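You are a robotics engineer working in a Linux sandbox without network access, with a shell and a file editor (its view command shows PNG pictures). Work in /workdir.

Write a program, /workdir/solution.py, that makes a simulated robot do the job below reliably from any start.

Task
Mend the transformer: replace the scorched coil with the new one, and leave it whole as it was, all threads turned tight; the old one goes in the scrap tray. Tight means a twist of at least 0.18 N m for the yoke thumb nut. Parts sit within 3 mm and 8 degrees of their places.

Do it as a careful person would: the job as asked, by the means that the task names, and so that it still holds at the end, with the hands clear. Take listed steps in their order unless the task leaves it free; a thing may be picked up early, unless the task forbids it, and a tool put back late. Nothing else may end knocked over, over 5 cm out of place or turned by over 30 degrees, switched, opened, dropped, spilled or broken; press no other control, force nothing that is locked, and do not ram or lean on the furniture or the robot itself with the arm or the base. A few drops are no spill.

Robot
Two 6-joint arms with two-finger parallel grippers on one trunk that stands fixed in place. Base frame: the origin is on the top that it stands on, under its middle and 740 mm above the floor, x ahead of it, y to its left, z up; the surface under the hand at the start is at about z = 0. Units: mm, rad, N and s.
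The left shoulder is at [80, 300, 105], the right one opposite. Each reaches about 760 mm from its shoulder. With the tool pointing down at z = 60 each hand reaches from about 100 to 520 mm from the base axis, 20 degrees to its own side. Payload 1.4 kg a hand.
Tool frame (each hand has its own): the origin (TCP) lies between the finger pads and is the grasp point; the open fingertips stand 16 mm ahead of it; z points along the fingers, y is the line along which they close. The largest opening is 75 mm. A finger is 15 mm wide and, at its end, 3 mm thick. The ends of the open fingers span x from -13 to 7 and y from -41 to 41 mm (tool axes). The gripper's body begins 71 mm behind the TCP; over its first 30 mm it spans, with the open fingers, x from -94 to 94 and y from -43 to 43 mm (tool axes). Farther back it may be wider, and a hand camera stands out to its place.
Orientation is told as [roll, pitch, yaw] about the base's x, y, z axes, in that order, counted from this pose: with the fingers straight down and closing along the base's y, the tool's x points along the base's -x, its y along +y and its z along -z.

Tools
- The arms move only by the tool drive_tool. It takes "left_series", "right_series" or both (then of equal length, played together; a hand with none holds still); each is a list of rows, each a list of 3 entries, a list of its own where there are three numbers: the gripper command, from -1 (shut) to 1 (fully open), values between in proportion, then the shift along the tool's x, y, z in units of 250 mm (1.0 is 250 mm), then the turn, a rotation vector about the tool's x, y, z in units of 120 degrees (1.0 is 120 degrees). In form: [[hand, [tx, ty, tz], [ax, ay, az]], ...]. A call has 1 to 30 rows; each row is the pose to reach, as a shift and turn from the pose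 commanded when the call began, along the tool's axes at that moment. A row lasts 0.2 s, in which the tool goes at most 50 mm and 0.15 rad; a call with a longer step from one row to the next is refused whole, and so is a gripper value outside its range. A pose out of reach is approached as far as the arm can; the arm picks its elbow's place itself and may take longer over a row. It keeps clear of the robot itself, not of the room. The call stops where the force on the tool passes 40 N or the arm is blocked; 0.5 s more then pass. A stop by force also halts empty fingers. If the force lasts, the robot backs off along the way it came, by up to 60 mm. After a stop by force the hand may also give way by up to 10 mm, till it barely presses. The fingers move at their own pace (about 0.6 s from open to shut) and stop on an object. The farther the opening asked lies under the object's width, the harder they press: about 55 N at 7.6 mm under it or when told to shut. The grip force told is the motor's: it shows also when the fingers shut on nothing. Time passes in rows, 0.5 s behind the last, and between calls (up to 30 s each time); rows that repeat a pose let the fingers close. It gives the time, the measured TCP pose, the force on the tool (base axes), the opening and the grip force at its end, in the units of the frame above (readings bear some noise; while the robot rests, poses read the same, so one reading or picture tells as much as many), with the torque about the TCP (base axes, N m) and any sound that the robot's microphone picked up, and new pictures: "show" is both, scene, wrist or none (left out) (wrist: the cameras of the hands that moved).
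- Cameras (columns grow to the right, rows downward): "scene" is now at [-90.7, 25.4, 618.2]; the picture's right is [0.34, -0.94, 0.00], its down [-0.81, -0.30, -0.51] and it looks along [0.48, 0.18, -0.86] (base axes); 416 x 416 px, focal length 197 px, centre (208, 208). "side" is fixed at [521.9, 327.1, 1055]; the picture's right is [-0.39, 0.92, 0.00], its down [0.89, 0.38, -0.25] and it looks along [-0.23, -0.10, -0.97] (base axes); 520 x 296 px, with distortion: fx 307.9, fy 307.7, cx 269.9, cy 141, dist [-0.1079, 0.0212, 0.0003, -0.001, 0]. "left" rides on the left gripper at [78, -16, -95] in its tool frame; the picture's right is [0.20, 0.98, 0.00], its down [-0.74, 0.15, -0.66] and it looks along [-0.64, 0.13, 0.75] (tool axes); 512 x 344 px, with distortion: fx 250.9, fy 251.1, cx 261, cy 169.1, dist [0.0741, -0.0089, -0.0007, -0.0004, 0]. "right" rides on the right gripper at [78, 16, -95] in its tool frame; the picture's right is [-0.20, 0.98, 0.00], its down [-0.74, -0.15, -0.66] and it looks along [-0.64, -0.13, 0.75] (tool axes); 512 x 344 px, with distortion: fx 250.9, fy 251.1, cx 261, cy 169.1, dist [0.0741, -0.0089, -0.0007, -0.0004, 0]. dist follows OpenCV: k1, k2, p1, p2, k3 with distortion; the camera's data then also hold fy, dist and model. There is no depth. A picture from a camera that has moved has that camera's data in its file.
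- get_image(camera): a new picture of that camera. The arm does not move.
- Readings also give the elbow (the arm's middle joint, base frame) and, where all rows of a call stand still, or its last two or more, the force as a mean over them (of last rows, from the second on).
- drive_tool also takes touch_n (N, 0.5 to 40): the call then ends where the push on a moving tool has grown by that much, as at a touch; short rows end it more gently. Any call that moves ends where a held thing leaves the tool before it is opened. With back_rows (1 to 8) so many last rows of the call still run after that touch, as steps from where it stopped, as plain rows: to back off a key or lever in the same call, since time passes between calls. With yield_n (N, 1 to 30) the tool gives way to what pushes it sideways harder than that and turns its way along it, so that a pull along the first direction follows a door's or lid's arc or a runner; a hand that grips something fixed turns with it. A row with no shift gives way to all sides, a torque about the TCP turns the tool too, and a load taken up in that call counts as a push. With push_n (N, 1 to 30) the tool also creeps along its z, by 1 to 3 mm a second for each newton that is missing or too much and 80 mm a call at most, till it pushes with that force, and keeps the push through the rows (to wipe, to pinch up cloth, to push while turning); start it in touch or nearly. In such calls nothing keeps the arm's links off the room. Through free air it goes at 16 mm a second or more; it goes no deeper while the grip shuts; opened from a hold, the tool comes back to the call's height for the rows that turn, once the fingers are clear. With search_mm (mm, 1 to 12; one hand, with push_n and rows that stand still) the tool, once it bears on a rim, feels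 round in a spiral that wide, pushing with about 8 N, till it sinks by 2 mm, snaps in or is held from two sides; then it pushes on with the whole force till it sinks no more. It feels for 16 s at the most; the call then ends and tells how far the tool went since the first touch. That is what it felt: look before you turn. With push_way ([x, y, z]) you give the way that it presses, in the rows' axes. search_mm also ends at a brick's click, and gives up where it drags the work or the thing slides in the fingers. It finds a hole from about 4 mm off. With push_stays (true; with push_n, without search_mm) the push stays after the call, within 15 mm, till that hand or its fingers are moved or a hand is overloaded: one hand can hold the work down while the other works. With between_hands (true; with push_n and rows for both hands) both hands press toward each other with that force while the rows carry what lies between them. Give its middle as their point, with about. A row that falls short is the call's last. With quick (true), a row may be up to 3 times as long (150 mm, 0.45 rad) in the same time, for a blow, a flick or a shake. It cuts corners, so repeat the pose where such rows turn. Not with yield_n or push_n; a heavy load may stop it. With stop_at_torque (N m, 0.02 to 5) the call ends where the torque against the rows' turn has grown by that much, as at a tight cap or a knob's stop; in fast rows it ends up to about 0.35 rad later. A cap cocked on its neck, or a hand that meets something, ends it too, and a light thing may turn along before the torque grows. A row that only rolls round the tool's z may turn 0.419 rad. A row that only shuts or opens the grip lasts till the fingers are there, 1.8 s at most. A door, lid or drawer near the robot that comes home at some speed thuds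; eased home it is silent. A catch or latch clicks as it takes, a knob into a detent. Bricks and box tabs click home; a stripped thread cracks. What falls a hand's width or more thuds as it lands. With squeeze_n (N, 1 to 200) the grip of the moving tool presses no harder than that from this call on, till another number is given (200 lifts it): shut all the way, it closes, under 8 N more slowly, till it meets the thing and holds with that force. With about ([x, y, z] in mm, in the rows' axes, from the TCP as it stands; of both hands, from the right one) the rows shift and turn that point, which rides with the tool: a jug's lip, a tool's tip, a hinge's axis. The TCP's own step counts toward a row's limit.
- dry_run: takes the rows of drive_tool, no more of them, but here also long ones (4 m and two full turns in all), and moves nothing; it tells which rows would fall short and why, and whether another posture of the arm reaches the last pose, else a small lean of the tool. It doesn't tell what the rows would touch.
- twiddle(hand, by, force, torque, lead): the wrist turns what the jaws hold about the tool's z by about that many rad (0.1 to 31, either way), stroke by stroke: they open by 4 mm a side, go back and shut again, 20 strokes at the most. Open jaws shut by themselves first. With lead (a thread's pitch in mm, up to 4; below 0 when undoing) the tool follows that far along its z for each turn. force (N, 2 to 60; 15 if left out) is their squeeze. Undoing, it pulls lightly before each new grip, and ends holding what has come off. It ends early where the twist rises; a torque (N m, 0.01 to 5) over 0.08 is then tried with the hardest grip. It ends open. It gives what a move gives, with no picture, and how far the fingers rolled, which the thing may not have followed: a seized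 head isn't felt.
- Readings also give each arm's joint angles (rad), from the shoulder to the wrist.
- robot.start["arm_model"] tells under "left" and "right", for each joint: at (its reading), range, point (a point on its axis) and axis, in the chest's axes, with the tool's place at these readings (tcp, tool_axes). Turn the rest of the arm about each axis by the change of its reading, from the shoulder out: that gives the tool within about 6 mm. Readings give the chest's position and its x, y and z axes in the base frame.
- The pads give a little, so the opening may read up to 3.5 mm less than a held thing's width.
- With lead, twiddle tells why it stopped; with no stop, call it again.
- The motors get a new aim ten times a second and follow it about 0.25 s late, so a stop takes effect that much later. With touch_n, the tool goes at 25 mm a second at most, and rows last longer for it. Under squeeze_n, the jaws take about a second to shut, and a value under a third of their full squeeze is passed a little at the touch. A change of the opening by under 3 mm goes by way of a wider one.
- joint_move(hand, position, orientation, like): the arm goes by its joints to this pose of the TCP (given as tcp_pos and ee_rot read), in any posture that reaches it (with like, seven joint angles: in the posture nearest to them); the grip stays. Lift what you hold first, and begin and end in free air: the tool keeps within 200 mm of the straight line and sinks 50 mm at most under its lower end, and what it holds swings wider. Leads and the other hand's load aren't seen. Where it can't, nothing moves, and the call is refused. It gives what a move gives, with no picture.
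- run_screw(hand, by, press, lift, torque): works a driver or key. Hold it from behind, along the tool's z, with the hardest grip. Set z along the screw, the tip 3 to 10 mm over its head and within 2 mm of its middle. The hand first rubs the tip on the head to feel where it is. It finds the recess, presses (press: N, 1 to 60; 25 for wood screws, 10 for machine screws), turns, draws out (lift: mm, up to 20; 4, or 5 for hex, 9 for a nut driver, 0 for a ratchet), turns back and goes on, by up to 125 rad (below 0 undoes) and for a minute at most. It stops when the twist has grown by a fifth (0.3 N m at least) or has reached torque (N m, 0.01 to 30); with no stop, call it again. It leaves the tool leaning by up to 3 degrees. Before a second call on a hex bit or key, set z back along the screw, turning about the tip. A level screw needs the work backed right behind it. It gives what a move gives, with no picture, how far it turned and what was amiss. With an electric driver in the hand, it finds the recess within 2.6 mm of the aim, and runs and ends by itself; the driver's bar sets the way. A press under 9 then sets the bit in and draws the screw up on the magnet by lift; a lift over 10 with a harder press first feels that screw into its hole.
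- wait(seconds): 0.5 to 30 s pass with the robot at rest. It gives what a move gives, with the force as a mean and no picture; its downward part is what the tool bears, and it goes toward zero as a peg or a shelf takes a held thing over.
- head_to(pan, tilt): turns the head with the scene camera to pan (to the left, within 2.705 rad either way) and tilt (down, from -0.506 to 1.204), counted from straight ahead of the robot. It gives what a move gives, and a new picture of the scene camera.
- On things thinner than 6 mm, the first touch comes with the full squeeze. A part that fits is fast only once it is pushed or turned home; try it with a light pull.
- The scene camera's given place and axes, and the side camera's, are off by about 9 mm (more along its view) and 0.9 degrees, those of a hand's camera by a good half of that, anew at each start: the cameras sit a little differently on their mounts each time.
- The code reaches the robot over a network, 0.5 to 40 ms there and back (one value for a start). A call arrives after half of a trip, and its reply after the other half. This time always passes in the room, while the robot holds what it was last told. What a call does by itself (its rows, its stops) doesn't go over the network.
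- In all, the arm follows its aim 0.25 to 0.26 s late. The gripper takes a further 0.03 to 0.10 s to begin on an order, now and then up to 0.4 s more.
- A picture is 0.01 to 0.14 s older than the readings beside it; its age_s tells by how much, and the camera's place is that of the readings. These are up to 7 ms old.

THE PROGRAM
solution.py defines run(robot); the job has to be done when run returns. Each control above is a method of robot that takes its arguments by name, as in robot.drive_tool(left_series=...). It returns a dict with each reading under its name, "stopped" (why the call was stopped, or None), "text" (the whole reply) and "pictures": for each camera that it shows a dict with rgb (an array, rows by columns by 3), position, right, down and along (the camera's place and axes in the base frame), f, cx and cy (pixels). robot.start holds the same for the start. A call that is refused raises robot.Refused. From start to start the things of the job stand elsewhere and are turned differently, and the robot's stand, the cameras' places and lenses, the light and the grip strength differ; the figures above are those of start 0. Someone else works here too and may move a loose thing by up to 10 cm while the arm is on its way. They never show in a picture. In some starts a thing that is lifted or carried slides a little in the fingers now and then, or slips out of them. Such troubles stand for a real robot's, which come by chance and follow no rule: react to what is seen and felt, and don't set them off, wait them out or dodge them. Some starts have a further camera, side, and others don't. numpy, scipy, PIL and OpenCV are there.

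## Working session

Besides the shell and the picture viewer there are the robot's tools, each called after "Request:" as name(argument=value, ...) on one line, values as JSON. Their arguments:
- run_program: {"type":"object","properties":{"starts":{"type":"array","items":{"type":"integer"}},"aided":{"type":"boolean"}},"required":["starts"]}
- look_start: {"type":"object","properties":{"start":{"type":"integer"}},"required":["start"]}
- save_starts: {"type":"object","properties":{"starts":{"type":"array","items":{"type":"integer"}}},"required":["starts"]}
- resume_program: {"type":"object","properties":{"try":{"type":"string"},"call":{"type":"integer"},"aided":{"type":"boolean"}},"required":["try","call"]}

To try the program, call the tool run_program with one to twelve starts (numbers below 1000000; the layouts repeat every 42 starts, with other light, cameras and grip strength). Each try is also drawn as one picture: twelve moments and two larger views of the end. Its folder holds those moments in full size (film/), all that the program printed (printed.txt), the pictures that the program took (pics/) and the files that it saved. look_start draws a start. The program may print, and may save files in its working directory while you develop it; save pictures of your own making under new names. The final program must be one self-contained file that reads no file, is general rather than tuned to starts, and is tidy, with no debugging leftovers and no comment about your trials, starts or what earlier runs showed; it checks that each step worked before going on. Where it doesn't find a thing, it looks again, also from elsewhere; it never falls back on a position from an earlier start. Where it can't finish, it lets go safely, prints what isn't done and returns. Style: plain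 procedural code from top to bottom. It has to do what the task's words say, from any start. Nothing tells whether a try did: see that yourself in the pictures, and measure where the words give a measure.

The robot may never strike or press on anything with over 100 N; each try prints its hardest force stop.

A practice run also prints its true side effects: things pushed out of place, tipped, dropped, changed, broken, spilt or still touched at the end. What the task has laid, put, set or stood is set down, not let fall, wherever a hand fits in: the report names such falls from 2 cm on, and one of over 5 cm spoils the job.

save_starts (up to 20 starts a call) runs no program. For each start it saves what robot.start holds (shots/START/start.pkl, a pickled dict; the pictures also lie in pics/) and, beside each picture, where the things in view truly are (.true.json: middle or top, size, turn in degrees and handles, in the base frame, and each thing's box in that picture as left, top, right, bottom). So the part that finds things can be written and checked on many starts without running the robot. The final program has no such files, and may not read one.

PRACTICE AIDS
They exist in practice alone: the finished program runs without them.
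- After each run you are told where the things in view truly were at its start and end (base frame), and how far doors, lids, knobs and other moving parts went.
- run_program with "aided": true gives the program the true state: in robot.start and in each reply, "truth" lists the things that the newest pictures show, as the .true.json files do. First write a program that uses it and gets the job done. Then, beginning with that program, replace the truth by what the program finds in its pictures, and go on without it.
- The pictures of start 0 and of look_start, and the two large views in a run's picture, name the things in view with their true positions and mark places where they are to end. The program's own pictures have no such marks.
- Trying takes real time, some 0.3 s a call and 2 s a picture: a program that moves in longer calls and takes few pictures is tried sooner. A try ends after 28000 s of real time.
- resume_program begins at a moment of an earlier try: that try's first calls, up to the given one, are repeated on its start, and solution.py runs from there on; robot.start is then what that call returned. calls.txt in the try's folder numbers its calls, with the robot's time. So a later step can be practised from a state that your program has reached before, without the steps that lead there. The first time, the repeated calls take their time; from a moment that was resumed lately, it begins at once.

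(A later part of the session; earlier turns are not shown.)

```bash
cd /workdir && cat src/a_geom.py src/b_shapes.py src/e_arm.py
```

```text
"""Mends the transformer: nuts and yoke off, scorched coil into the scrap tray, new coil on, yoke back, nuts tight.

Things are found by fitting the outlines of their shapes to pictures of the hand cameras. Each step is checked by eye
or by feel, and is tried again after a setback. STEPS and run, at the end, give the order of the job.
"""
from contextlib import suppress
from functools import lru_cache

import cv2
import numpy as np
from numpy.linalg import inv, norm
from scipy.linalg import block_diag
from scipy.spatial import ConvexHull
from scipy.spatial.transform import Rotation

UP = np.array([0.0, 0.0, 1.0])
DOWN_AXES = np.diag([-1.0, 1.0, -1.0])
RANDOM = np.random.default_rng(0)


class Setback(Exception):
    """A step didn't work."""


# ---------------------------------------------------------------- poses (4 x 4 matrices, mm)

def pose(place=(0, 0, 0), axes=np.eye(3)):
    m = np.eye(4)
    m[:3, :3], m[:3, 3] = axes, place
    return m


def turn(vector):
    return cv2.Rodrigues(np.array(vector, float))[0]


def turn_of(axes):
    return Rotation.from_matrix(axes).as_rotvec()


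def twist(six):
    return pose(six[:3], turn(six[3:]))


def twist_of(m):
    return np.r_[m[:3, 3], turn_of(m[:3, :3])]


def adjoint(m):
    """Changes twists from the axes of the pose `m` to the axes in which `m` is given."""
    return np.block([[m[:3, :3], np.cross(m[:3, 3], m[:3, :3].T).T], [np.zeros((3, 3)), m[:3, :3]]])


def flat(x, y, z=0.0, yaw=0.0):
    return pose((x, y, z), turn(UP * yaw))


def yaw_of(m):
    return np.arctan2(m[1, 0] - m[0, 1], m[0, 0] + m[1, 1])


def level(m):
    return flat(m[0, 3], m[1, 3], 0, yaw_of(m))


def lean_of(m):
    return np.arccos(np.clip(m[2, 2], -1, 1))


def carry(m, points):
    return points @ m[:3, :3].T + m[:3, 3]


def lifted(place, height):
    return pose(UP * height) @ place


def apart(one, other):
    return norm(one[:2, 3] - other[:2, 3])


def heading(angle):
    return np.array([np.cos(angle), np.sin(angle), 0.0])


def wrap(angle, period=2 * np.pi):
    return (angle + period / 2) % period - period / 2


# ---------------------------------------------------------------- shapes, built from convex solids

# The paints that pictures are sorted into. METAL stands for iron or steel.
BENCH, PLATE, BRASS, RED, BLUE, BROWN, COPPER, IRON, STEEL, FINGER, HOLE, OTHER, METAL = range(13)


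def solid(corners, paint, step=2.5):
    """A convex solid: its face planes, and points along its edges with the two faces that meet there."""
    corners = np.array(corners, float)
    hull = ConvexHull(corners)
    edges = []
    for i, beside in enumerate(hull.neighbors):
        for k, j in enumerate(beside):
            one, other = hull.equations[i, :3], hull.equations[j, :3]
            a, b = corners[np.delete(hull.simplices[i], k)]
            if i < j and one @ other < 0.9999 and norm(b - a) > 0.3:
                count = max(1, round(norm(b - a) / step))
                edges += [np.r_[a + (b - a) * (n + 0.5) / count, (b - a) / norm(b - a), one, other]
                          for n in range(count)]
    return np.unique(hull.equations.round(5), axis=0), np.array(edges), paint


def box(x, y, half_x, half_y, low, high, paint, step=2.5):
    return solid([(x + i * half_x, y + j * half_y, z) for i in (-1, 1) for j in (-1, 1) for z in (low, high)],
                 paint, step)


def drum(x, y, rings, paint, sides):
    """A round solid, given by the radius and height of its rings."""
    return solid([heading(2 * np.pi * k / sides) * radius / np.cos(np.pi / sides) ** (2 / 3) + (x, y, z)
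                  for k in range(sides) for radius, z in rings], paint, 2.0)


def disc(x, y, radius, z, paint=HOLE):
    return drum(x, y, [(radius, z), (radius, z + 0.1)], paint, 12)


def moved(solids, m):
    axes = m[:3, :3]
    return [(np.c_[planes[:, :3] @ axes.T, planes[:, 3] - planes[:, :3] @ axes.T @ m[:3, 3]],
             np.c_[carry(m, edges[:, :3]), edges[:, 3:] @ np.kron(np.eye(3), axes.T)], paint)
            for planes, edges, paint in solids]


def shape(solids, dots=()):
    edges = np.vstack([s[1] for s in solids])
    return {"planes": np.vstack([s[0] for s in solids]),
            "first": np.cumsum([0] + [len(s[0]) for s in solids[:-1]]),
            "edges": edges, "dots": np.array(dots, float), "size": edges[:, :3].max(0),
            "owner": np.concatenate([np.full(len(s[1]), i) for i, s in enumerate(solids)]),
            "paints": np.array([s[2] for s in solids])}


def lowest(body, place):
    return carry(place, body["edges"][:, :3])[:, 2].min()


def clearance(bodies, points):
    """About how far each point is from the nearest of these shapes, given with their places."""
    least = np.full(len(points), np.inf)
    for body, place in bodies:
        heights = body["planes"][:, :3] @ carry(inv(place), points).T + body["planes"][:, 3:]
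        least = np.minimum(least, np.maximum.reduceat(heights, body["first"]).min(0))
    return least


# ---------------------------------------------------------------- the arms

JOINTS = [0, 1, 3, 4, 5, 6]
TRAIL = np.array([4, 6, 8, 5, 3, 6]) / 1000  # how far friction makes each joint trail its command, rad
SAFE_HEIGHT = 138.0
WRIST = np.array([-44.0, 0.0, -135.0])
# The outermost points of the open hand, in tool axes: fingertips, fingers, their bases and the camera.
HAND = np.array([(x, side * y, z) for side in (-1, 1) for x, y, z in (
    (7, 42, 16), (-13, 42, 16), (-35, 52, -20), (8, 62, -50), (-45, 62, -50), (-96, 62, -50), (-94, 20, -62),
    (55, 20, -103), (98, 30, -85))], float)


def make_arms(robot):
    left, right = make_arm(robot, "left"), make_arm(robot, "right")
    left["mate"], right["mate"] = right, left
    return [left, right]


def make_arm(robot, name):
    """An arm's model and state. "pose" is where the tool truly is, "aim" its command as the robot reckons."""
    start = robot.start
    model, chest = start["arm_model"][name], np.array(start["chest position"])
    axes = np.array(model["axis"])[JOINTS]
    arm = {"robot": robot, "name": name, "range": np.array(model["range"])[JOINTS],
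           "at": np.array(model["at"])[JOINTS], "points": np.array(model["point"])[JOINTS] + chest,
           "axes": axes / norm(axes, axis=1)[:, None],
           "tool": pose(model["tcp"] + chest, Rotation.from_matrix(np.array(model["tool_axes"]).T).as_matrix()),
           "offset": np.zeros(6), "sag": np.zeros(6), "grip": 1.0, "load": None, "views": [], "tried": [],
           "mate": None, "in_the_way": False, "parked": True, "adrift": False, "elbow_room": 87.0,
           "landmark": None, "anchor": None, "doubt": np.diag(np.square([0.01, 0.015, 0.015, 0.03, 0.03, 0.04])),
           "crowding": np.zeros(CELLS.shape[:3], np.float32)}
    take_reading(arm, start)
    arm["aim"] = arm["read"]
    arm["mount"] = inv(arm["read"]) @ camera_pose(start["pictures"][name])
    arm["base"] = arm["points"][0] * (1, 1, 0)
    return arm


def forward(arm, joints):
    """The tool's pose at these joint angles, how it moves with each of them, and where the elbow is."""
    m, points, axes = np.eye(4), [], []
    for point, axis, angle in zip(arm["points"], arm["axes"], joints - arm["at"]):
        points.append(carry(m, point))
        axes.append(m[:3, :3] @ axis)
        spin = turn(axis * angle)
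        m = m @ pose(point - spin @ point, spin)
    m = m @ arm["tool"]
    return m, np.c_[np.cross(axes, m[:3, 3] - points), axes].T, points[2]


def solve(arm, target, joints):
    """The joint angles near `joints` that come closest to this pose, and by how much they miss it."""
    for _ in range(20):
        m, slope, _ = forward(arm, joints)
        miss = np.r_[target[:3, 3] - m[:3, 3], 200 * cv2.Rodrigues(target[:3, :3] @ m[:3, :3].T)[0][:, 0]]
        if norm(miss) < 0.02:
            break
        slope[3:] *= 200
        step = np.linalg.solve(slope.T @ slope + 10 * np.eye(6), slope.T @ miss)
        joints = joints + step * min(1, 0.5 / np.abs(step).max())
    return joints, norm(miss)


def azimuth(arm, place):
    way = place[:3, 3] - arm["base"]
    return np.arctan2(way[1], way[0])


def radius(arm, place):
    return norm(place[:2, 3] - arm["base"][:2])


def posture(arm, target):
    """The joint readings, elbow up, at which the tool truly has this pose, and their room to the joints' ends."""
    way = azimuth(arm, target)
    roll = wrap(yaw_of(target[:3, :3] @ DOWN_AXES) - way) * -np.sign(arm["axes"][5] @ arm["tool"][:3, 2])
    joints, miss = solve(arm, target, np.array([way * arm["axes"][0, 2], 0.3, 1.3, 1.3, 1.57, roll]))
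    joints = joints - arm["offset"]
    room = min(*(joints - arm["range"][:, 0]), *(arm["range"][:, 1] - joints), joints[1] + 0.8, 2.6 - joints[2])
    return joints, room if miss < 0.1 else -1.0


def sticking_out(arm, joints):
    """How far an elbow that is drawn back sticks out to the side, where there may be a wall."""
    return abs(forward(arm, joints)[2][1]) - abs(arm["base"][1]) if joints[1] < 0 else 0.0


def leeway(arm, target):
    """How far a pose is within reach, in rad. The hand has to stay clear of the arm's base and of the trunk, and
    the elbow within its room."""
    joints, room = posture(arm, target)
    points = np.vstack([carry(target, HAND), carry(forward(arm, joints)[0], HAND)])
    from_base = norm(points - arm["base"] - np.outer(np.minimum(points[:, 2], 105), UP), axis=1).min()
    from_trunk = np.hypot(points[:, 0] - np.interp(points[:, 2], (115, 170), (0, -60)), points[:, 1]).min()
    return min(room, min(from_base - 74, from_trunk - 43, arm["elbow_room"] - sticking_out(arm, joints)) / 400)


def in_reach(arm, *targets):
    return all(leeway(arm, target) > 0.03 for target in targets)


def take_reading(arm, reply):
    name = arm["name"]
    axes = Rotation.from_euler("xyz", reply[name + "_ee_rot"]).as_matrix() @ DOWN_AXES
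    arm["read"] = pose(reply[name + "_tcp_pos"], axes)
    arm["joints"] = solve(arm, arm["read"], np.array(reply[name + "_joint angles"])[JOINTS])[0]
    arm["pose"] = forward(arm, arm["joints"] + arm["offset"])[0]
    arm["force"], arm["torque"] = np.array(reply[name + "_contact_force"]), np.array(reply[name + "_torque"])
    arm["gap"], arm["stopped"] = reply[name + "_finger_gap"], reply.get("stopped")
    arm["elbow"] = np.array(reply[name + "_elbow"])
    if "commanded pose is now" in reply["text"]:
        arm["aim"] = arm["read"]
    elif "out of reach" in reply["text"]:
        arm.update(aim=forward(arm, arm["joints"] + arm["sag"])[0], adrift=True, stopped="it can't get there")
    if "would meet the other arm" in reply["text"]:
        arm["mate"]["in_the_way"] = True
    if "on something outside" in reply["text"] and sticking_out(arm, arm["joints"]) > 35:
        arm["elbow_room"] = sticking_out(arm, arm["joints"])


def renew_aim(arm):
    """Command the present pose anew, in the base frame, when it isn't sure what pose is commanded."""
    joints = np.clip(arm["joints"] + arm["sag"], arm["range"][:, 0] + 0.01, arm["range"][:, 1] - 0.01)
    arm.update(aim=forward(arm, joints)[0], adrift=False)
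    angles = Rotation.from_matrix(arm["aim"][:3, :3] @ DOWN_AXES).as_euler("xyz")
    with suppress(arm["robot"].Refused):
        take_reading(arm, arm["robot"].joint_move(hand=arm["name"], position=arm["aim"][:3, 3].tolist(),
                                                  orientation=angles.tolist(), like=np.insert(joints, 2, 0).tolist()))


def series(arm, aims, dry=False):
    """A row for each of these commanded poses, as the argument that the robot takes. A dry run's long rows have
    to count their turn on past 180 degrees."""
    steps = [twist_of(inv(arm["aim"]) @ aim) for aim in aims]
    for last, step in zip(steps, steps[1:]):
        if dry and last[3:] @ step[3:] < -4:
            step[3:] *= 1 - 2 * np.pi / norm(step[3:])
    return {arm["name"] + "_series": [[arm["grip"], (step[:3] / 250).tolist(), (step[3:] / (2 * np.pi / 3)).tolist()]
                                      for step in steps]}


def drive(arm, aims, gap=None, show="none", **options):
    """Play a row for each of these commanded poses."""
    if gap is not None:
        arm["grip"] = gap / 37.5 - 1
    try:
        reply = arm["robot"].drive_tool(**series(arm, aims), show=show, **options)
    except arm["robot"].Refused as refusal:
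        raise Setback(f"a move was refused: {refusal}") from refusal
    arm.update(aim=aims[-1], parked=False)
    take_reading(arm, reply)
    if arm["load"] and arm["gap"] < arm["load"]["thing"]["width"] - 10:
        load, arm["load"] = arm["load"], None
        load["thing"].update(place=arm["pose"] @ load["in_hand"], missing=True, fallen=True)
        arm["sag"] = load["sag"]
        raise Setback(f"the {load['thing']['name']} slipped out of the fingers")
    return reply


def set_gap(arm, gap):
    drive(arm, [arm["aim"]], min(gap, 75))


def lead(arm, postures):
    """Commands for a run of joint readings, each joint led by as much as it is going to trail."""
    last, way, aims = arm["joints"], np.zeros(6), []
    for joints in postures:
        way = np.clip(way + (joints - last) / 0.003, -1, 1)
        command = np.clip(joints + arm["sag"] + TRAIL * way, arm["range"][:, 0] + 0.003, arm["range"][:, 1] - 0.003)
        aims.append(forward(arm, command)[0])
        last = joints
    return aims


def between(one, other, share):
    return one @ twist(twist_of(inv(one) @ other) * share)


def row_count(one, other, step, spin):
    way = twist_of(inv(one) @ other)
    return max(1, int(np.ceil(max(norm(way[:3]) / step, norm(way[3:]) / spin))))


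def rows_through(arm, postures):
    """Commands that lead through these joint readings in steps of the length allowed."""
    aims, last = [], arm["aim"]
    for aim in lead(arm, postures):
        count = row_count(last, aim, 48, 0.145)
        aims += [between(last, aim, (k + 1) / count) for k in range(count)]
        last = aim
    return aims


def follow(arm, postures, rest=1, free=True):
    """Run through these joint readings. In free air, learn from where the arm ends how much it sags."""
    aims = rows_through(arm, postures)
    aims += aims[-1:] * rest
    for first in range(0, len(aims), 30):
        drive(arm, aims[first:first + 30])
        if arm["stopped"]:
            raise Setback(f"the {arm['name']} arm was stopped: {arm['stopped']}")
    short = norm((forward(arm, postures[-1])[0] - arm["read"])[:3, 3])
    if free and short > (10 if norm(arm["force"]) > 15 else 30):
        arm["adrift"] = norm(arm["force"]) < 15
        raise Setback(f"the {arm['name']} arm hasn't got to its goal")
    if free:
        arm["sag"] = np.clip(arm["sag"] + 0.4 * np.clip(postures[-1] - arm["joints"], -0.03, 0.03), -0.05, 0.05)


def gripping(height, yaw, tilt=0.0):
    """The tool's pose on an upright thing, its pads upright too; `tilt` points the fingers forward."""
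    return pose(UP * (height + 2 * tilt), turn(UP * yaw) @ DOWN_AXES @ turn((0, -tilt, 0)))


def backed(hand, length):
    """The tool's pose drawn back along its fingers."""
    return hand @ pose(-UP * length)


def leaned(arm, place, lean):
    """The same pose with the fingers leaning away from the arm's base."""
    return pose(place[:3, 3], turn(heading(azimuth(arm, place) - np.pi / 2) * lean) @ place[:3, :3])


def eased(arm, place):
    """The same pose, leaned as little as it takes to bring it into reach."""
    for lean in np.arange(0, 0.9, 0.015):
        if posture(arm, leaned(arm, place, lean))[1] > 0.015:
            return leaned(arm, place, lean)
    return place


def move(arm, target, step=10.0, free=True):
    """Go straight to a true pose."""
    count = max(2, row_count(arm["pose"], target, step, 0.1))
    postures = [posture(arm, eased(arm, between(arm["pose"], target, (k + 1) / count)))[0] for k in range(count)]
    if np.abs(np.diff([arm["joints"]] + postures, axis=0)).max() > 0.6:
        raise Setback(f"the {arm['name']} arm has no straight way to its goal")
    follow(arm, postures, free=free)


def touch_down(arm, target, press=5.0, farthest=20.0):
    """Lower the hand till something bears it, with about `press` N; `target` is where that is expected."""
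    depth = press
    move(arm, lifted(target, -depth), 5, free=False)
    while arm["pose"][2, 3] - target[2, 3] + depth < press - 1 and depth < farthest:
        depth += 3
        move(arm, lifted(target, -depth), 5, free=False)


def relax(arm):
    """Command the pose that the arm has, so that it presses on nothing."""
    drive(arm, rows_through(arm, [arm["joints"]]))


# ---------------------------------------------------------------- keeping clear of the room

CELL, LEVEL = 10.0, 30.0
CELLS = np.mgrid[0:300:LEVEL, -300:900:CELL, -900:900:CELL].transpose(1, 2, 3, 0)[..., [1, 2, 0]]


def update_map(arm, things):
    """How crowded the space is with unknown things, from 0 to 1. What the camera has seen the bench through is
    free, and so is all above it."""
    free = (norm(CELLS[..., :2] - arm["base"][:2], axis=-1) < 150) & (CELLS[..., 2] > 60)
    for view in arm["views"]:
        ahead = carry(inv(view["camera"]), CELLS)
        pixels = project(view, ahead)
        shown = within(view, pixels) & (norm(ahead[..., :2], axis=-1) < 1.5 * ahead[..., 2])
        bench = cv2.erode(cv2.blur(view["paint"][BENCH], (3, 3)), np.ones((3, 3))) > 0.6
        free[shown] |= bench[tuple(np.rint(pixels[shown]).astype(int).T[::-1])]
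    free = np.logical_or.accumulate(free)
    homes = [(thing["body"], thing["home"]) for thing in things.values() if "home" in thing]
    for body, place in surroundings(things) + homes:
        over = np.all(np.abs(carry(inv(place), CELLS[0])[..., :2]) < body["size"][:2] + 8, axis=-1)
        free[:, over] = True
    mate = arm["mate"]
    links = [np.linspace(mate["elbow"], end, 7) for end in (mate["base"], carry(mate["pose"], WRIST))]
    for point in np.vstack(links + [carry(mate["pose"], HAND)]):
        free &= ((CELLS - point) ** 2).sum(-1) > 55 ** 2
    arm["crowding"] = np.array([0.7 * cv2.GaussianBlur(layer, (0, 0), 1.5) + 0.3 * cv2.GaussianBlur(layer, (0, 0), 4.5)
                                for layer in np.float32(~free)])


def crowding(arm, points):
    cells = ((points - CELLS[0, 0, 0] + (CELL / 2, CELL / 2, -10)) / (CELL, CELL, LEVEL)).astype(int)[:, [2, 0, 1]]
    return arm["crowding"][tuple(np.clip(cells, 0, np.array(CELLS.shape[:3]) - 1).T)]


def hand_points(arm, hand):
    """The outermost points of the hand and of the wrist's housing, with the tool at this pose."""
    wrist = pose(carry(hand, WRIST))
    outward = heading(azimuth(arm, wrist))
    return np.vstack([carry(hand, HAND), wrist[:3, 3] + outward * 60, wrist[:3, 3] + outward * 95])


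def underside(arm, hand):
    """The height of the lowest point of the hand and its load."""
    load, low = arm["load"], carry(hand, HAND)[:, 2].min()
    return min(low, lowest(load["thing"]["body"], hand @ load["in_hand"])) if load else low


def aloft(arm, place, farthest=np.inf):
    """A pose above `place` that is clear of the things on the bench: leaned, drawn in or out, or righted as that
    takes."""
    way, reach = azimuth(arm, place), radius(arm, place)
    righted = [pose(place[:3, 3]) @ gripping(0, yaw) for yaw in (yaw_of(place[:3, :3] @ DOWN_AXES), way)]
    for nearest in (0, 230):
        for hand in [place] + righted * int(place[2, 2] > -0.85 or nearest > 0):
            for lean in np.arange(0, 0.9, 0.05):
                drawn_in = min(max(0, reach - farthest, 400 * (lean - 0.4)), reach - nearest)
                above = leaned(arm, pose(-heading(way) * drawn_in) @ hand, lean)
                above = lifted(above, max(0, SAFE_HEIGHT - underside(arm, above)))
                if in_reach(arm, above):
                    return above
    return lifted(place, max(0, SAFE_HEIGHT - underside(arm, place)))


def route(arm, stations):
    """Joint readings that lead through these poses; slowly where the elbow swings out."""
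    postures, joints, place = [], arm["joints"], arm["pose"]
    for station in stations:
        goal = posture(arm, station)[0]
        pace = np.repeat((0.05 if sticking_out(arm, goal) > 45 else 0.13, 0.13), (2, 4))
        count = max(row_count(place, station, 35, 0.13), int(np.max(np.abs(goal - joints) / pace)) + 1)
        postures += [joints + (goal - joints) * (k + 1) / count for k in range(count)]
        joints, place = goal, station
    return postures


def admitted(arm, above, target):
    """Whether the robot, which keeps clear of itself by a wide margin, lets the tool come to a pose from `above`."""
    if min(leeway(arm, above), leeway(arm, target)) > 0.08:
        return True
    postures = route(arm, [aloft(arm, arm["pose"]), aloft(arm, above), above, target])
    aims = lead(arm, postures[::-1 - len(postures) // 30][::-1])
    try:
        text = arm["robot"].dry_run(**series(arm, aims, dry=True))["text"]
        log('   dry', show(target @ pose(axes=DOWN_AXES)), text[:150])
        return "fall short" not in text
    except arm["robot"].Refused:
        return False


def travel(arm, target):
    """Go up, round the arm's base as far drawn in as the room asks, and down to a true pose."""
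    def cost(postures):
        hands = [forward(arm, joints + arm["offset"])[0] for joints in postures]
        return 0.02 * len(hands) + np.sum([crowding(arm, hand_points(arm, hand)).sum() ** 2 for hand in hands])

    if posture(arm, target)[1] < -0.3:
        raise Setback(f"the {arm['name']} arm doesn't reach its goal")
    up, down, routes = [aloft(arm, arm["pose"])], [aloft(arm, target)], []
    for farthest in (None, 300, 230, 180, 140):
        detour = [aloft(arm, place, farthest) for place in (arm["pose"], target)] if farthest else []
        routes.append(route(arm, [station for station in up + detour + down if in_reach(arm, station)] + [target]))
    follow(arm, min(routes, key=cost), rest=2)
```

```bash
cd /workdir && grep -n "truth\|log(\|open(" solution.py | head; tail -30 solution.py; md5sum solution.py old/clean_v9.py
```

```text
374:    log = np.log(cv2.GaussianBlur(rgb, (0, 0), 0.7) + 8)
515:        patch = cv2.GaussianBlur(np.log(read(view["rgb"], pixels).mean(2) + 8), (0, 0), 4)
564:    return np.exp(weights @ np.log(likely / np.maximum(counts, 1) + 0.03)) if len(paint) > 40 else 0.0
        back_off(arm)
        if arm["load"]:
            arm["load"]["where"] = "bench"
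            set_down(things, arm, arm)
        withdraw(arm)


STEPS = [("find the things", survey),
         ("take the first nut off", bring, "first nut", "bench"),
         ("take the second nut off", bring, "second nut", "bench"),
         ("lift the yoke off", bring, "yoke", "bench"),
         ("put the scorched coil in the tray", bring, "old coil", "tray"),
         ("put the new coil on", bring, "new coil", "transformer"),
         ("put the yoke back", bring, "yoke", "transformer"),
         ("screw the first nut on", screw_on, "first nut"),
         ("screw the second nut on", screw_on, "second nut"),
         ("tighten the second nut", tighten, "second nut"),
         ("tighten the first nut", tighten, "first nut")]


def run(robot):
    things, arms = make_things(), make_arms(robot)
    report = "The transformer is mended."
    for count, (_, *step) in enumerate(STEPS):
        if not persist(things, arms, *step):
            report = "Not done: " + "; ".join(title for title, *_ in STEPS[count:]) + "."
            break
    for arm in arms * 3:
        succeeds(clear_away, things, arm)
    print(report)
95178daef76a7c78b3d9d43fa6585116  solution.py
95178daef76a7c78b3d9d43fa6585116  old/clean_v9.py
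```

Request:
run_program(starts=[420,421,422,423,424,425,426,427,428,429])

```text
start 420: the program ran to its end; ended at 810 s after 385 calls; force stops 0; side effects: none; picture: runs/052_start420/film.png
truly, at the start (base frame, mm): transformer core middle [233.0, 127.0, 57.0], turned -173.0 degrees; red transformer coil middle [271.0, 132.0, 55.0], turned -173.0 degrees; new coil middle [160.0, -68.0, 22.0], turned 10.0 degrees; core yoke middle [233.0, 127.0, 91.0], turned -173.0 degrees; yoke thumb nut middle [320.0, 138.0, 111.0], turned -173.0 degrees; yoke thumb nut middle [145.0, 116.0, 111.0], turned -173.0 degrees; scorched coil middle [194.0, 122.0, 55.0], turned -173.0 degrees; scrap tray top [512.0, 339.0, 4.0], turned -98.0 degrees; scrap tray middle [512.0, 339.0, 20.0], turned -98.0 degrees; marker pen middle [156.0, -453.0, 9.0], turned -155.0 degrees; leaflet middle [515.0, -43.0, 133.0], turned -138.0 degrees
truly, at the end (base frame, mm): transformer core middle [233.0, 127.0, 57.0], turned -173.0 degrees; red transformer coil middle [271.0, 132.0, 55.0], turned -173.0 degrees; new coil middle [195.0, 122.0, 55.0], turned 97.0 degrees; core yoke middle [233.0, 127.0, 91.0], turned -173.0 degrees; yoke thumb nut middle [320.0, 138.0, 111.0], turned -73.0 degrees; yoke thumb nut middle [145.0, 116.0, 111.0], turned -161.0 degrees; scorched coil middle [501.0, 345.0, 26.0], turned 82.0 degrees; scrap tray top [512.0, 339.0, 4.0], turned -98.0 degrees; marker pen middle [156.0, -453.0, 9.0], turned -155.0 degrees; leaflet middle [515.0, -43.0, 133.0], turned -138.0 degrees; scrap tray middle [512.0, 339.0, 20.0], turned -98.0 degrees
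The transformer is mended.

start 421: the program ran to its end; ended at 791 s after 375 calls; force stops 0; side effects: none; picture: runs/052_start421/film.png
truly, at the start (base frame, mm): transformer core middle [245.0, 205.0, 57.0], turned -112.0 degrees; red transformer coil middle [260.0, 241.0, 55.0], turned -112.0 degrees; new coil middle [395.0, 154.0, 22.0], turned 66.0 degrees; core yoke middle [245.0, 205.0, 91.0], turned -112.0 degrees; yoke thumb nut middle [278.0, 286.0, 111.0], turned -112.0 degrees; yoke thumb nut middle [211.0, 123.0, 111.0], turned -112.0 degrees; scorched coil middle [230.0, 169.0, 55.0], turned -112.0 degrees; scrap tray top [602.0, 325.0, 4.0], turned -171.0 degrees; marker pen middle [191.0, -417.0, 9.0], turned -155.0 degrees; leaflet middle [438.0, -123.0, 133.0], turned -124.0 degrees; scrap tray middle [602.0, 325.0, 20.0], turned -171.0 degrees
truly, at the end (base frame, mm): transformer core middle [245.0, 205.0, 57.0], turned -113.0 degrees; red transformer coil middle [260.0, 241.0, 55.0], turned -113.0 degrees; new coil middle [230.0, 168.0, 55.0], turned -112.0 degrees; core yoke middle [245.0, 204.0, 91.0], turned -112.0 degrees; yoke thumb nut middle [279.0, 286.0, 111.0], turned -100.0 degrees; yoke thumb nut middle [211.0, 124.0, 111.0], turned -107.0 degrees; scorched coil middle [594.0, 328.0, 26.0], turned 69.0 degrees; scrap tray top [602.0, 325.0, 4.0], turned -171.0 degrees; marker pen middle [191.0, -417.0, 9.0], turned -155.0 degrees; leaflet middle [438.0, -123.0, 133.0], turned -124.0 degrees; scrap tray middle [602.0, 325.0, 20.0], turned -171.0 degrees
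The transformer is mended.

start 422: the program ran to its end; ended at 840 s after 402 calls; force stops 0; side effects: none; picture: runs/052_start422/film.png
truly, at the start (base frame, mm): transformer core middle [212.0, 146.0, 57.0], turned 174.0 degrees; red transformer coil middle [250.0, 142.0, 55.0], turned 174.0 degrees; new coil middle [432.0, 81.0, 22.0], turned 108.0 degrees; core yoke middle [212.0, 146.0, 91.0], turned 174.0 degrees; yoke thumb nut middle [299.0, 137.0, 111.0], turned 174.0 degrees; yoke thumb nut middle [124.0, 156.0, 111.0], turned 174.0 degrees; scorched coil middle [173.0, 151.0, 55.0], turned 174.0 degrees; scrap tray top [467.0, 410.0, 4.0], turned -126.0 degrees; scrap tray middle [467.0, 410.0, 20.0], turned -126.0 degrees; marker pen middle [191.0, -417.0, 9.0], turned -155.0 degrees; leaflet middle [519.0, -63.0, 133.0], turned -138.0 degrees
truly, at the end (base frame, mm): transformer core middle [212.0, 146.0, 57.0], turned 174.0 degrees; red transformer coil middle [250.0, 142.0, 55.0], turned 174.0 degrees; new coil middle [173.0, 151.0, 55.0], turned 174.0 degrees; core yoke middle [212.0, 146.0, 91.0], turned 173.0 degrees; yoke thumb nut middle [299.0, 137.0, 111.0], turned -64.0 degrees; yoke thumb nut middle [124.0, 156.0, 111.0], turned 156.0 degrees; scorched coil middle [458.0, 412.0, 26.0], turned 83.0 degrees; scrap tray top [467.0, 410.0, 4.0], turned -126.0 degrees; marker pen middle [191.0, -417.0, 9.0], turned -155.0 degrees; scrap tray middle [467.0, 410.0, 20.0], turned -126.0 degrees; leaflet middle [519.0, -63.0, 133.0], turned -138.0 degrees
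The transformer is mended.

start 423: the program ran to its end; ended at 1365 s after 551 calls; force stops 0; side effects: none; picture: runs/052_start423/film.png
truly, at the start (base frame, mm): transformer core middle [226.0, 134.0, 57.0], turned -124.0 degrees; red transformer coil middle [248.0, 167.0, 55.0], turned -124.0 degrees; new coil middle [205.0, -59.0, 22.0], turned 130.0 degrees; core yoke middle [226.0, 134.0, 91.0], turned -124.0 degrees; yoke thumb nut middle [275.0, 207.0, 111.0], turned -124.0 degrees; yoke thumb nut middle [177.0, 61.0, 111.0], turned -124.0 degrees; scorched coil middle [204.0, 102.0, 55.0], turned -124.0 degrees; scrap tray top [458.0, 215.0, 4.0], turned -138.0 degrees; scrap tray middle [458.0, 215.0, 20.0], turned -138.0 degrees; leaflet middle [465.0, -81.0, 133.0], turned -145.0 degrees; marker pen middle [120.0, -488.0, 9.0], turned -155.0 degrees
truly, at the end (base frame, mm): transformer core middle [226.0, 134.0, 57.0], turned -124.0 degrees; red transformer coil middle [247.0, 167.0, 55.0], turned -124.0 degrees; new coil middle [203.0, 102.0, 55.0], turned -34.0 degrees; core yoke middle [225.0, 135.0, 91.0], turned -124.0 degrees; yoke thumb nut middle [275.0, 207.0, 111.0], turned 161.0 degrees; yoke thumb nut middle [176.0, 61.0, 111.0], turned -126.0 degrees; scorched coil middle [448.0, 218.0, 26.0], turned 42.0 degrees; scrap tray top [459.0, 216.0, 4.0], turned -138.0 degrees; scrap tray middle [459.0, 216.0, 20.0], turned -138.0 degrees; leaflet middle [465.0, -81.0, 133.0], turned -145.0 degrees; marker pen middle [120.0, -488.0, 9.0], turned -155.0 degrees
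Setback: the first nut slipped out of the fingers.
Setback: the yoke slipped out of the fingers.
Setback: the second nut slipped out of the fingers.
The transformer is mended.

start 424: the program ran to its end; ended at 996 s after 469 calls; force stops 0; side effects: none; picture: runs/052_start424/film.png
truly, at the start (base frame, mm): transformer core middle [225.0, 2.0, 57.0], turned -96.0 degrees; red transformer coil middle [229.0, 41.0, 55.0], turned -96.0 degrees; new coil middle [376.0, 179.0, 22.0], turned -164.0 degrees; core yoke middle [225.0, 2.0, 91.0], turned -96.0 degrees; yoke thumb nut middle [234.0, 90.0, 111.0], turned -96.0 degrees; yoke thumb nut middle [217.0, -85.0, 111.0], turned -96.0 degrees; scorched coil middle [222.0, -36.0, 55.0], turned -96.0 degrees; scrap tray top [432.0, 400.0, 4.0], turned -120.0 degrees; scrap tray middle [432.0, 400.0, 20.0], turned -120.0 degrees; marker pen middle [191.0, -417.0, 9.0], turned -155.0 degrees; leaflet middle [541.0, -47.0, 133.0], turned -140.0 degrees
truly, at the end (base frame, mm): transformer core middle [225.0, 2.0, 57.0], turned -96.0 degrees; red transformer coil middle [229.0, 41.0, 55.0], turned -96.0 degrees; new coil middle [221.0, -37.0, 55.0], turned 84.0 degrees; core yoke middle [225.0, 2.0, 91.0], turned -95.0 degrees; yoke thumb nut middle [234.0, 90.0, 111.0], turned -24.0 degrees; yoke thumb nut middle [217.0, -85.0, 111.0], turned -47.0 degrees; scorched coil middle [424.0, 395.0, 26.0], turned 60.0 degrees; scrap tray top [432.0, 400.0, 4.0], turned -120.0 degrees; marker pen middle [191.0, -417.0, 9.0], turned -155.0 degrees; scrap tray middle [432.0, 400.0, 20.0], turned -120.0 degrees; leaflet middle [541.0, -47.0, 133.0], turned -140.0 degrees
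Setback: the new coil isn't where it was.
Setback: the new coil slipped out of the fingers.
The transformer is mended.

start 425: the program ran to its end; ended at 914 s after 443 calls; force stops 0; side effects: none; picture: runs/052_start425/film.png
truly, at the start (base frame, mm): transformer core middle [195.0, 100.0, 57.0], turned -67.0 degrees; red transformer coil middle [179.0, 136.0, 55.0], turned -67.0 degrees; new coil middle [329.0, -221.0, 22.0], turned 11.0 degrees; core yoke middle [195.0, 100.0, 91.0], turned -67.0 degrees; yoke thumb nut middle [160.0, 181.0, 111.0], turned -67.0 degrees; yoke thumb nut middle [229.0, 19.0, 111.0], turned -67.0 degrees; scorched coil middle [210.0, 64.0, 55.0], turned -67.0 degrees; scrap tray top [205.0, 375.0, 4.0], turned -83.0 degrees; leaflet middle [506.0, 113.0, 133.0], turned -80.0 degrees; marker pen middle [580.0, -410.0, 9.0], turned -110.0 degrees; scrap tray middle [205.0, 375.0, 20.0], turned -83.0 degrees
truly, at the end (base frame, mm): transformer core middle [195.0, 100.0, 57.0], turned -67.0 degrees; red transformer coil middle [179.0, 136.0, 55.0], turned -67.0 degrees; new coil middle [211.0, 64.0, 55.0], turned 113.0 degrees; core yoke middle [195.0, 99.0, 91.0], turned -67.0 degrees; yoke thumb nut middle [160.0, 181.0, 111.0], turned -32.0 degrees; yoke thumb nut middle [229.0, 19.0, 111.0], turned 62.0 degrees; scorched coil middle [197.0, 370.0, 26.0], turned 97.0 degrees; scrap tray top [205.0, 375.0, 4.0], turned -83.0 degrees; scrap tray middle [205.0, 375.0, 20.0], turned -83.0 degrees; leaflet middle [506.0, 108.0, 133.0], turned -80.0 degrees; marker pen middle [580.0, -410.0, 9.0], turned -110.0 degrees
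The transformer is mended.

start 426: the program ran to its end; ended at 1301 s after 539 calls; force stops 0; side effects: none; picture: runs/052_start426/film.png
truly, at the start (base frame, mm): transformer core middle [313.0, 200.0, 57.0], turned 150.0 degrees; red transformer coil middle [347.0, 181.0, 55.0], turned 150.0 degrees; new coil middle [257.0, -179.0, 22.0], turned 49.0 degrees; core yoke middle [313.0, 200.0, 91.0], turned 150.0 degrees; yoke thumb nut middle [389.0, 156.0, 111.0], turned 150.0 degrees; yoke thumb nut middle [237.0, 244.0, 111.0], turned 150.0 degrees; scorched coil middle [279.0, 220.0, 55.0], turned 150.0 degrees; scrap tray top [471.0, 318.0, 4.0], turned -137.0 degrees; scrap tray middle [471.0, 318.0, 20.0], turned -137.0 degrees; marker pen middle [191.0, -417.0, 9.0], turned -155.0 degrees; leaflet middle [488.0, -23.0, 133.0], turned -135.0 degrees
truly, at the end (base frame, mm): transformer core middle [313.0, 200.0, 57.0], turned 150.0 degrees; red transformer coil middle [347.0, 181.0, 55.0], turned 150.0 degrees; new coil middle [280.0, 220.0, 55.0], turned 60.0 degrees; core yoke middle [313.0, 201.0, 91.0], turned 150.0 degrees; yoke thumb nut middle [389.0, 156.0, 111.0], turned 159.0 degrees; yoke thumb nut middle [237.0, 245.0, 111.0], turned 127.0 degrees; scorched coil middle [463.0, 317.0, 26.0], turned -107.0 degrees; scrap tray top [471.0, 318.0, 4.0], turned -137.0 degrees; marker pen middle [191.0, -417.0, 9.0], turned -155.0 degrees; scrap tray middle [471.0, 318.0, 20.0], turned -137.0 degrees; leaflet middle [488.0, -23.0, 133.0], turned -135.0 degrees
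Setback: the first nut slipped out of the fingers.
Setback: the yoke slipped out of the fingers.
The transformer is mended.

start 427: the program ran to its end; ended at 889 s after 412 calls; force stops 0; side effects: none; picture: runs/052_start427/film.png
truly, at the start (base frame, mm): transformer core middle [294.0, 94.0, 57.0], turned -171.0 degrees; red transformer coil middle [333.0, 100.0, 55.0], turned -171.0 degrees; new coil middle [319.0, -160.0, 22.0], turned -77.0 degrees; core yoke middle [294.0, 94.0, 91.0], turned -171.0 degrees; yoke thumb nut middle [381.0, 108.0, 111.0], turned -171.0 degrees; yoke thumb nut middle [208.0, 80.0, 111.0], turned -171.0 degrees; scorched coil middle [256.0, 88.0, 55.0], turned -171.0 degrees; scrap tray top [540.0, 347.0, 4.0], turned -106.0 degrees; scrap tray middle [540.0, 347.0, 20.0], turned -106.0 degrees; marker pen middle [191.0, -417.0, 9.0], turned -155.0 degrees; leaflet middle [554.0, -8.0, 133.0], turned -126.0 degrees
truly, at the end (base frame, mm): transformer core middle [294.0, 94.0, 57.0], turned -171.0 degrees; red transformer coil middle [333.0, 101.0, 55.0], turned -170.0 degrees; new coil middle [256.0, 87.0, 55.0], turned -171.0 degrees; core yoke middle [295.0, 94.0, 91.0], turned -171.0 degrees; yoke thumb nut middle [381.0, 109.0, 111.0], turned -39.0 degrees; yoke thumb nut middle [208.0, 80.0, 111.0], turned -161.0 degrees; scorched coil middle [531.0, 359.0, 26.0], turned 74.0 degrees; scrap tray top [540.0, 347.0, 4.0], turned -106.0 degrees; marker pen middle [191.0, -417.0, 9.0], turned -155.0 degrees; scrap tray middle [540.0, 347.0, 20.0], turned -106.0 degrees
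The transformer is mended.

start 428: the program ran to its end; ended at 875 s after 390 calls; force stops 0; side effects: none; picture: runs/052_start428/film.png
truly, at the start (base frame, mm): transformer core middle [299.0, 335.0, 57.0], turned -37.0 degrees; red transformer coil middle [268.0, 359.0, 55.0], turned -37.0 degrees; new coil middle [366.0, 80.0, 22.0], turned 100.0 degrees; core yoke middle [299.0, 335.0, 91.0], turned -37.0 degrees; yoke thumb nut middle [229.0, 389.0, 111.0], turned -37.0 degrees; yoke thumb nut middle [369.0, 282.0, 111.0], turned -37.0 degrees; scorched coil middle [330.0, 312.0, 55.0], turned -37.0 degrees; scrap tray top [386.0, 588.0, 4.0], turned -87.0 degrees; leaflet middle [533.0, 214.0, 133.0], turned -90.0 degrees; marker pen middle [580.0, -210.0, 9.0], turned -110.0 degrees; scrap tray middle [386.0, 588.0, 20.0], turned -87.0 degrees
truly, at the end (base frame, mm): transformer core middle [299.0, 335.0, 57.0], turned -37.0 degrees; red transformer coil middle [268.0, 359.0, 55.0], turned -37.0 degrees; new coil middle [330.0, 311.0, 55.0], turned 142.0 degrees; core yoke middle [299.0, 335.0, 91.0], turned -38.0 degrees; yoke thumb nut middle [229.0, 389.0, 111.0], turned 36.0 degrees; yoke thumb nut middle [369.0, 282.0, 111.0], turned 89.0 degrees; scorched coil middle [379.0, 580.0, 26.0], turned 93.0 degrees; scrap tray top [386.0, 588.0, 4.0], turned -87.0 degrees; marker pen middle [580.0, -210.0, 9.0], turned -110.0 degrees; leaflet middle [533.0, 214.0, 133.0], turned -90.0 degrees; scrap tray middle [386.0, 588.0, 20.0], turned -87.0 degrees
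Setback: the second nut slipped out of the fingers.
The transformer is mended.

start 429: the program ran to its end; ended at 807 s after 386 calls; force stops 0; side effects: none; picture: runs/052_start429/film.png
truly, at the start (base frame, mm): transformer core middle [302.0, 92.0, 57.0], turned -159.0 degrees; red transformer coil middle [339.0, 106.0, 55.0], turned -159.0 degrees; new coil middle [132.0, -49.0, 22.0], turned -148.0 degrees; core yoke middle [302.0, 92.0, 91.0], turned -159.0 degrees; yoke thumb nut middle [384.0, 123.0, 111.0], turned -159.0 degrees; yoke thumb nut middle [220.0, 61.0, 111.0], turned -159.0 degrees; scorched coil middle [266.0, 78.0, 55.0], turned -159.0 degrees; scrap tray top [432.0, 283.0, 4.0], turned -128.0 degrees; scrap tray middle [432.0, 283.0, 20.0], turned -128.0 degrees; marker pen middle [191.0, -417.0, 9.0], turned -155.0 degrees; leaflet middle [529.0, -47.0, 133.0], turned -139.0 degrees
truly, at the end (base frame, mm): transformer core middle [302.0, 92.0, 57.0], turned -159.0 degrees; red transformer coil middle [339.0, 106.0, 55.0], turned -159.0 degrees; new coil middle [266.0, 78.0, 55.0], turned 111.0 degrees; core yoke middle [302.0, 92.0, 91.0], turned -160.0 degrees; yoke thumb nut middle [384.0, 123.0, 111.0], turned -35.0 degrees; yoke thumb nut middle [220.0, 61.0, 111.0], turned -179.0 degrees; scorched coil middle [422.0, 283.0, 26.0], turned -129.0 degrees; scrap tray top [432.0, 283.0, 4.0], turned -128.0 degrees; marker pen middle [191.0, -417.0, 9.0], turned -155.0 degrees; scrap tray middle [432.0, 283.0, 20.0], turned -128.0 degrees; leaflet middle [529.0, -47.0, 133.0], turned -139.0 degrees
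The transformer is mended.
```

View /workdir/runs/052_start423/film.png

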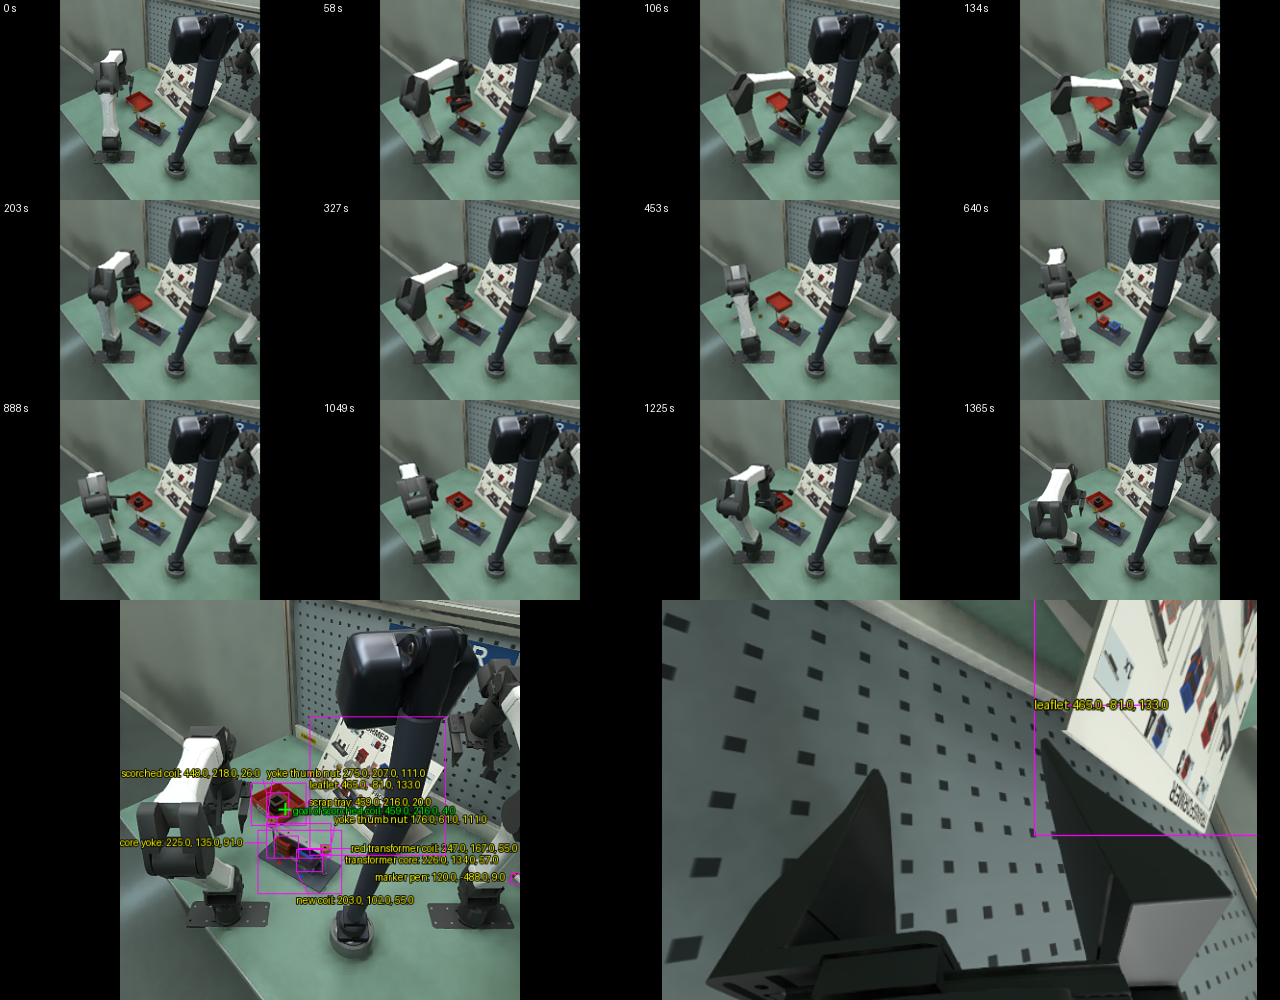

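```bash
cd /workdir && ls runs/052_start423 && grep -n "twiddle" runs/052_start423/calls.txt | tail -8 | cut -c1-400; tail -5 runs/052_start423/calls.txt | cut -c1-300
```

```text
calls.txt
film
film.png
pics
printed.txt
solution.py
547 1358.6 s drive_tool
548 1359.9 s drive_tool
549 1360.6 s drive_tool
550 1361.5 s drive_tool
551 1365.4 s drive_tool
```

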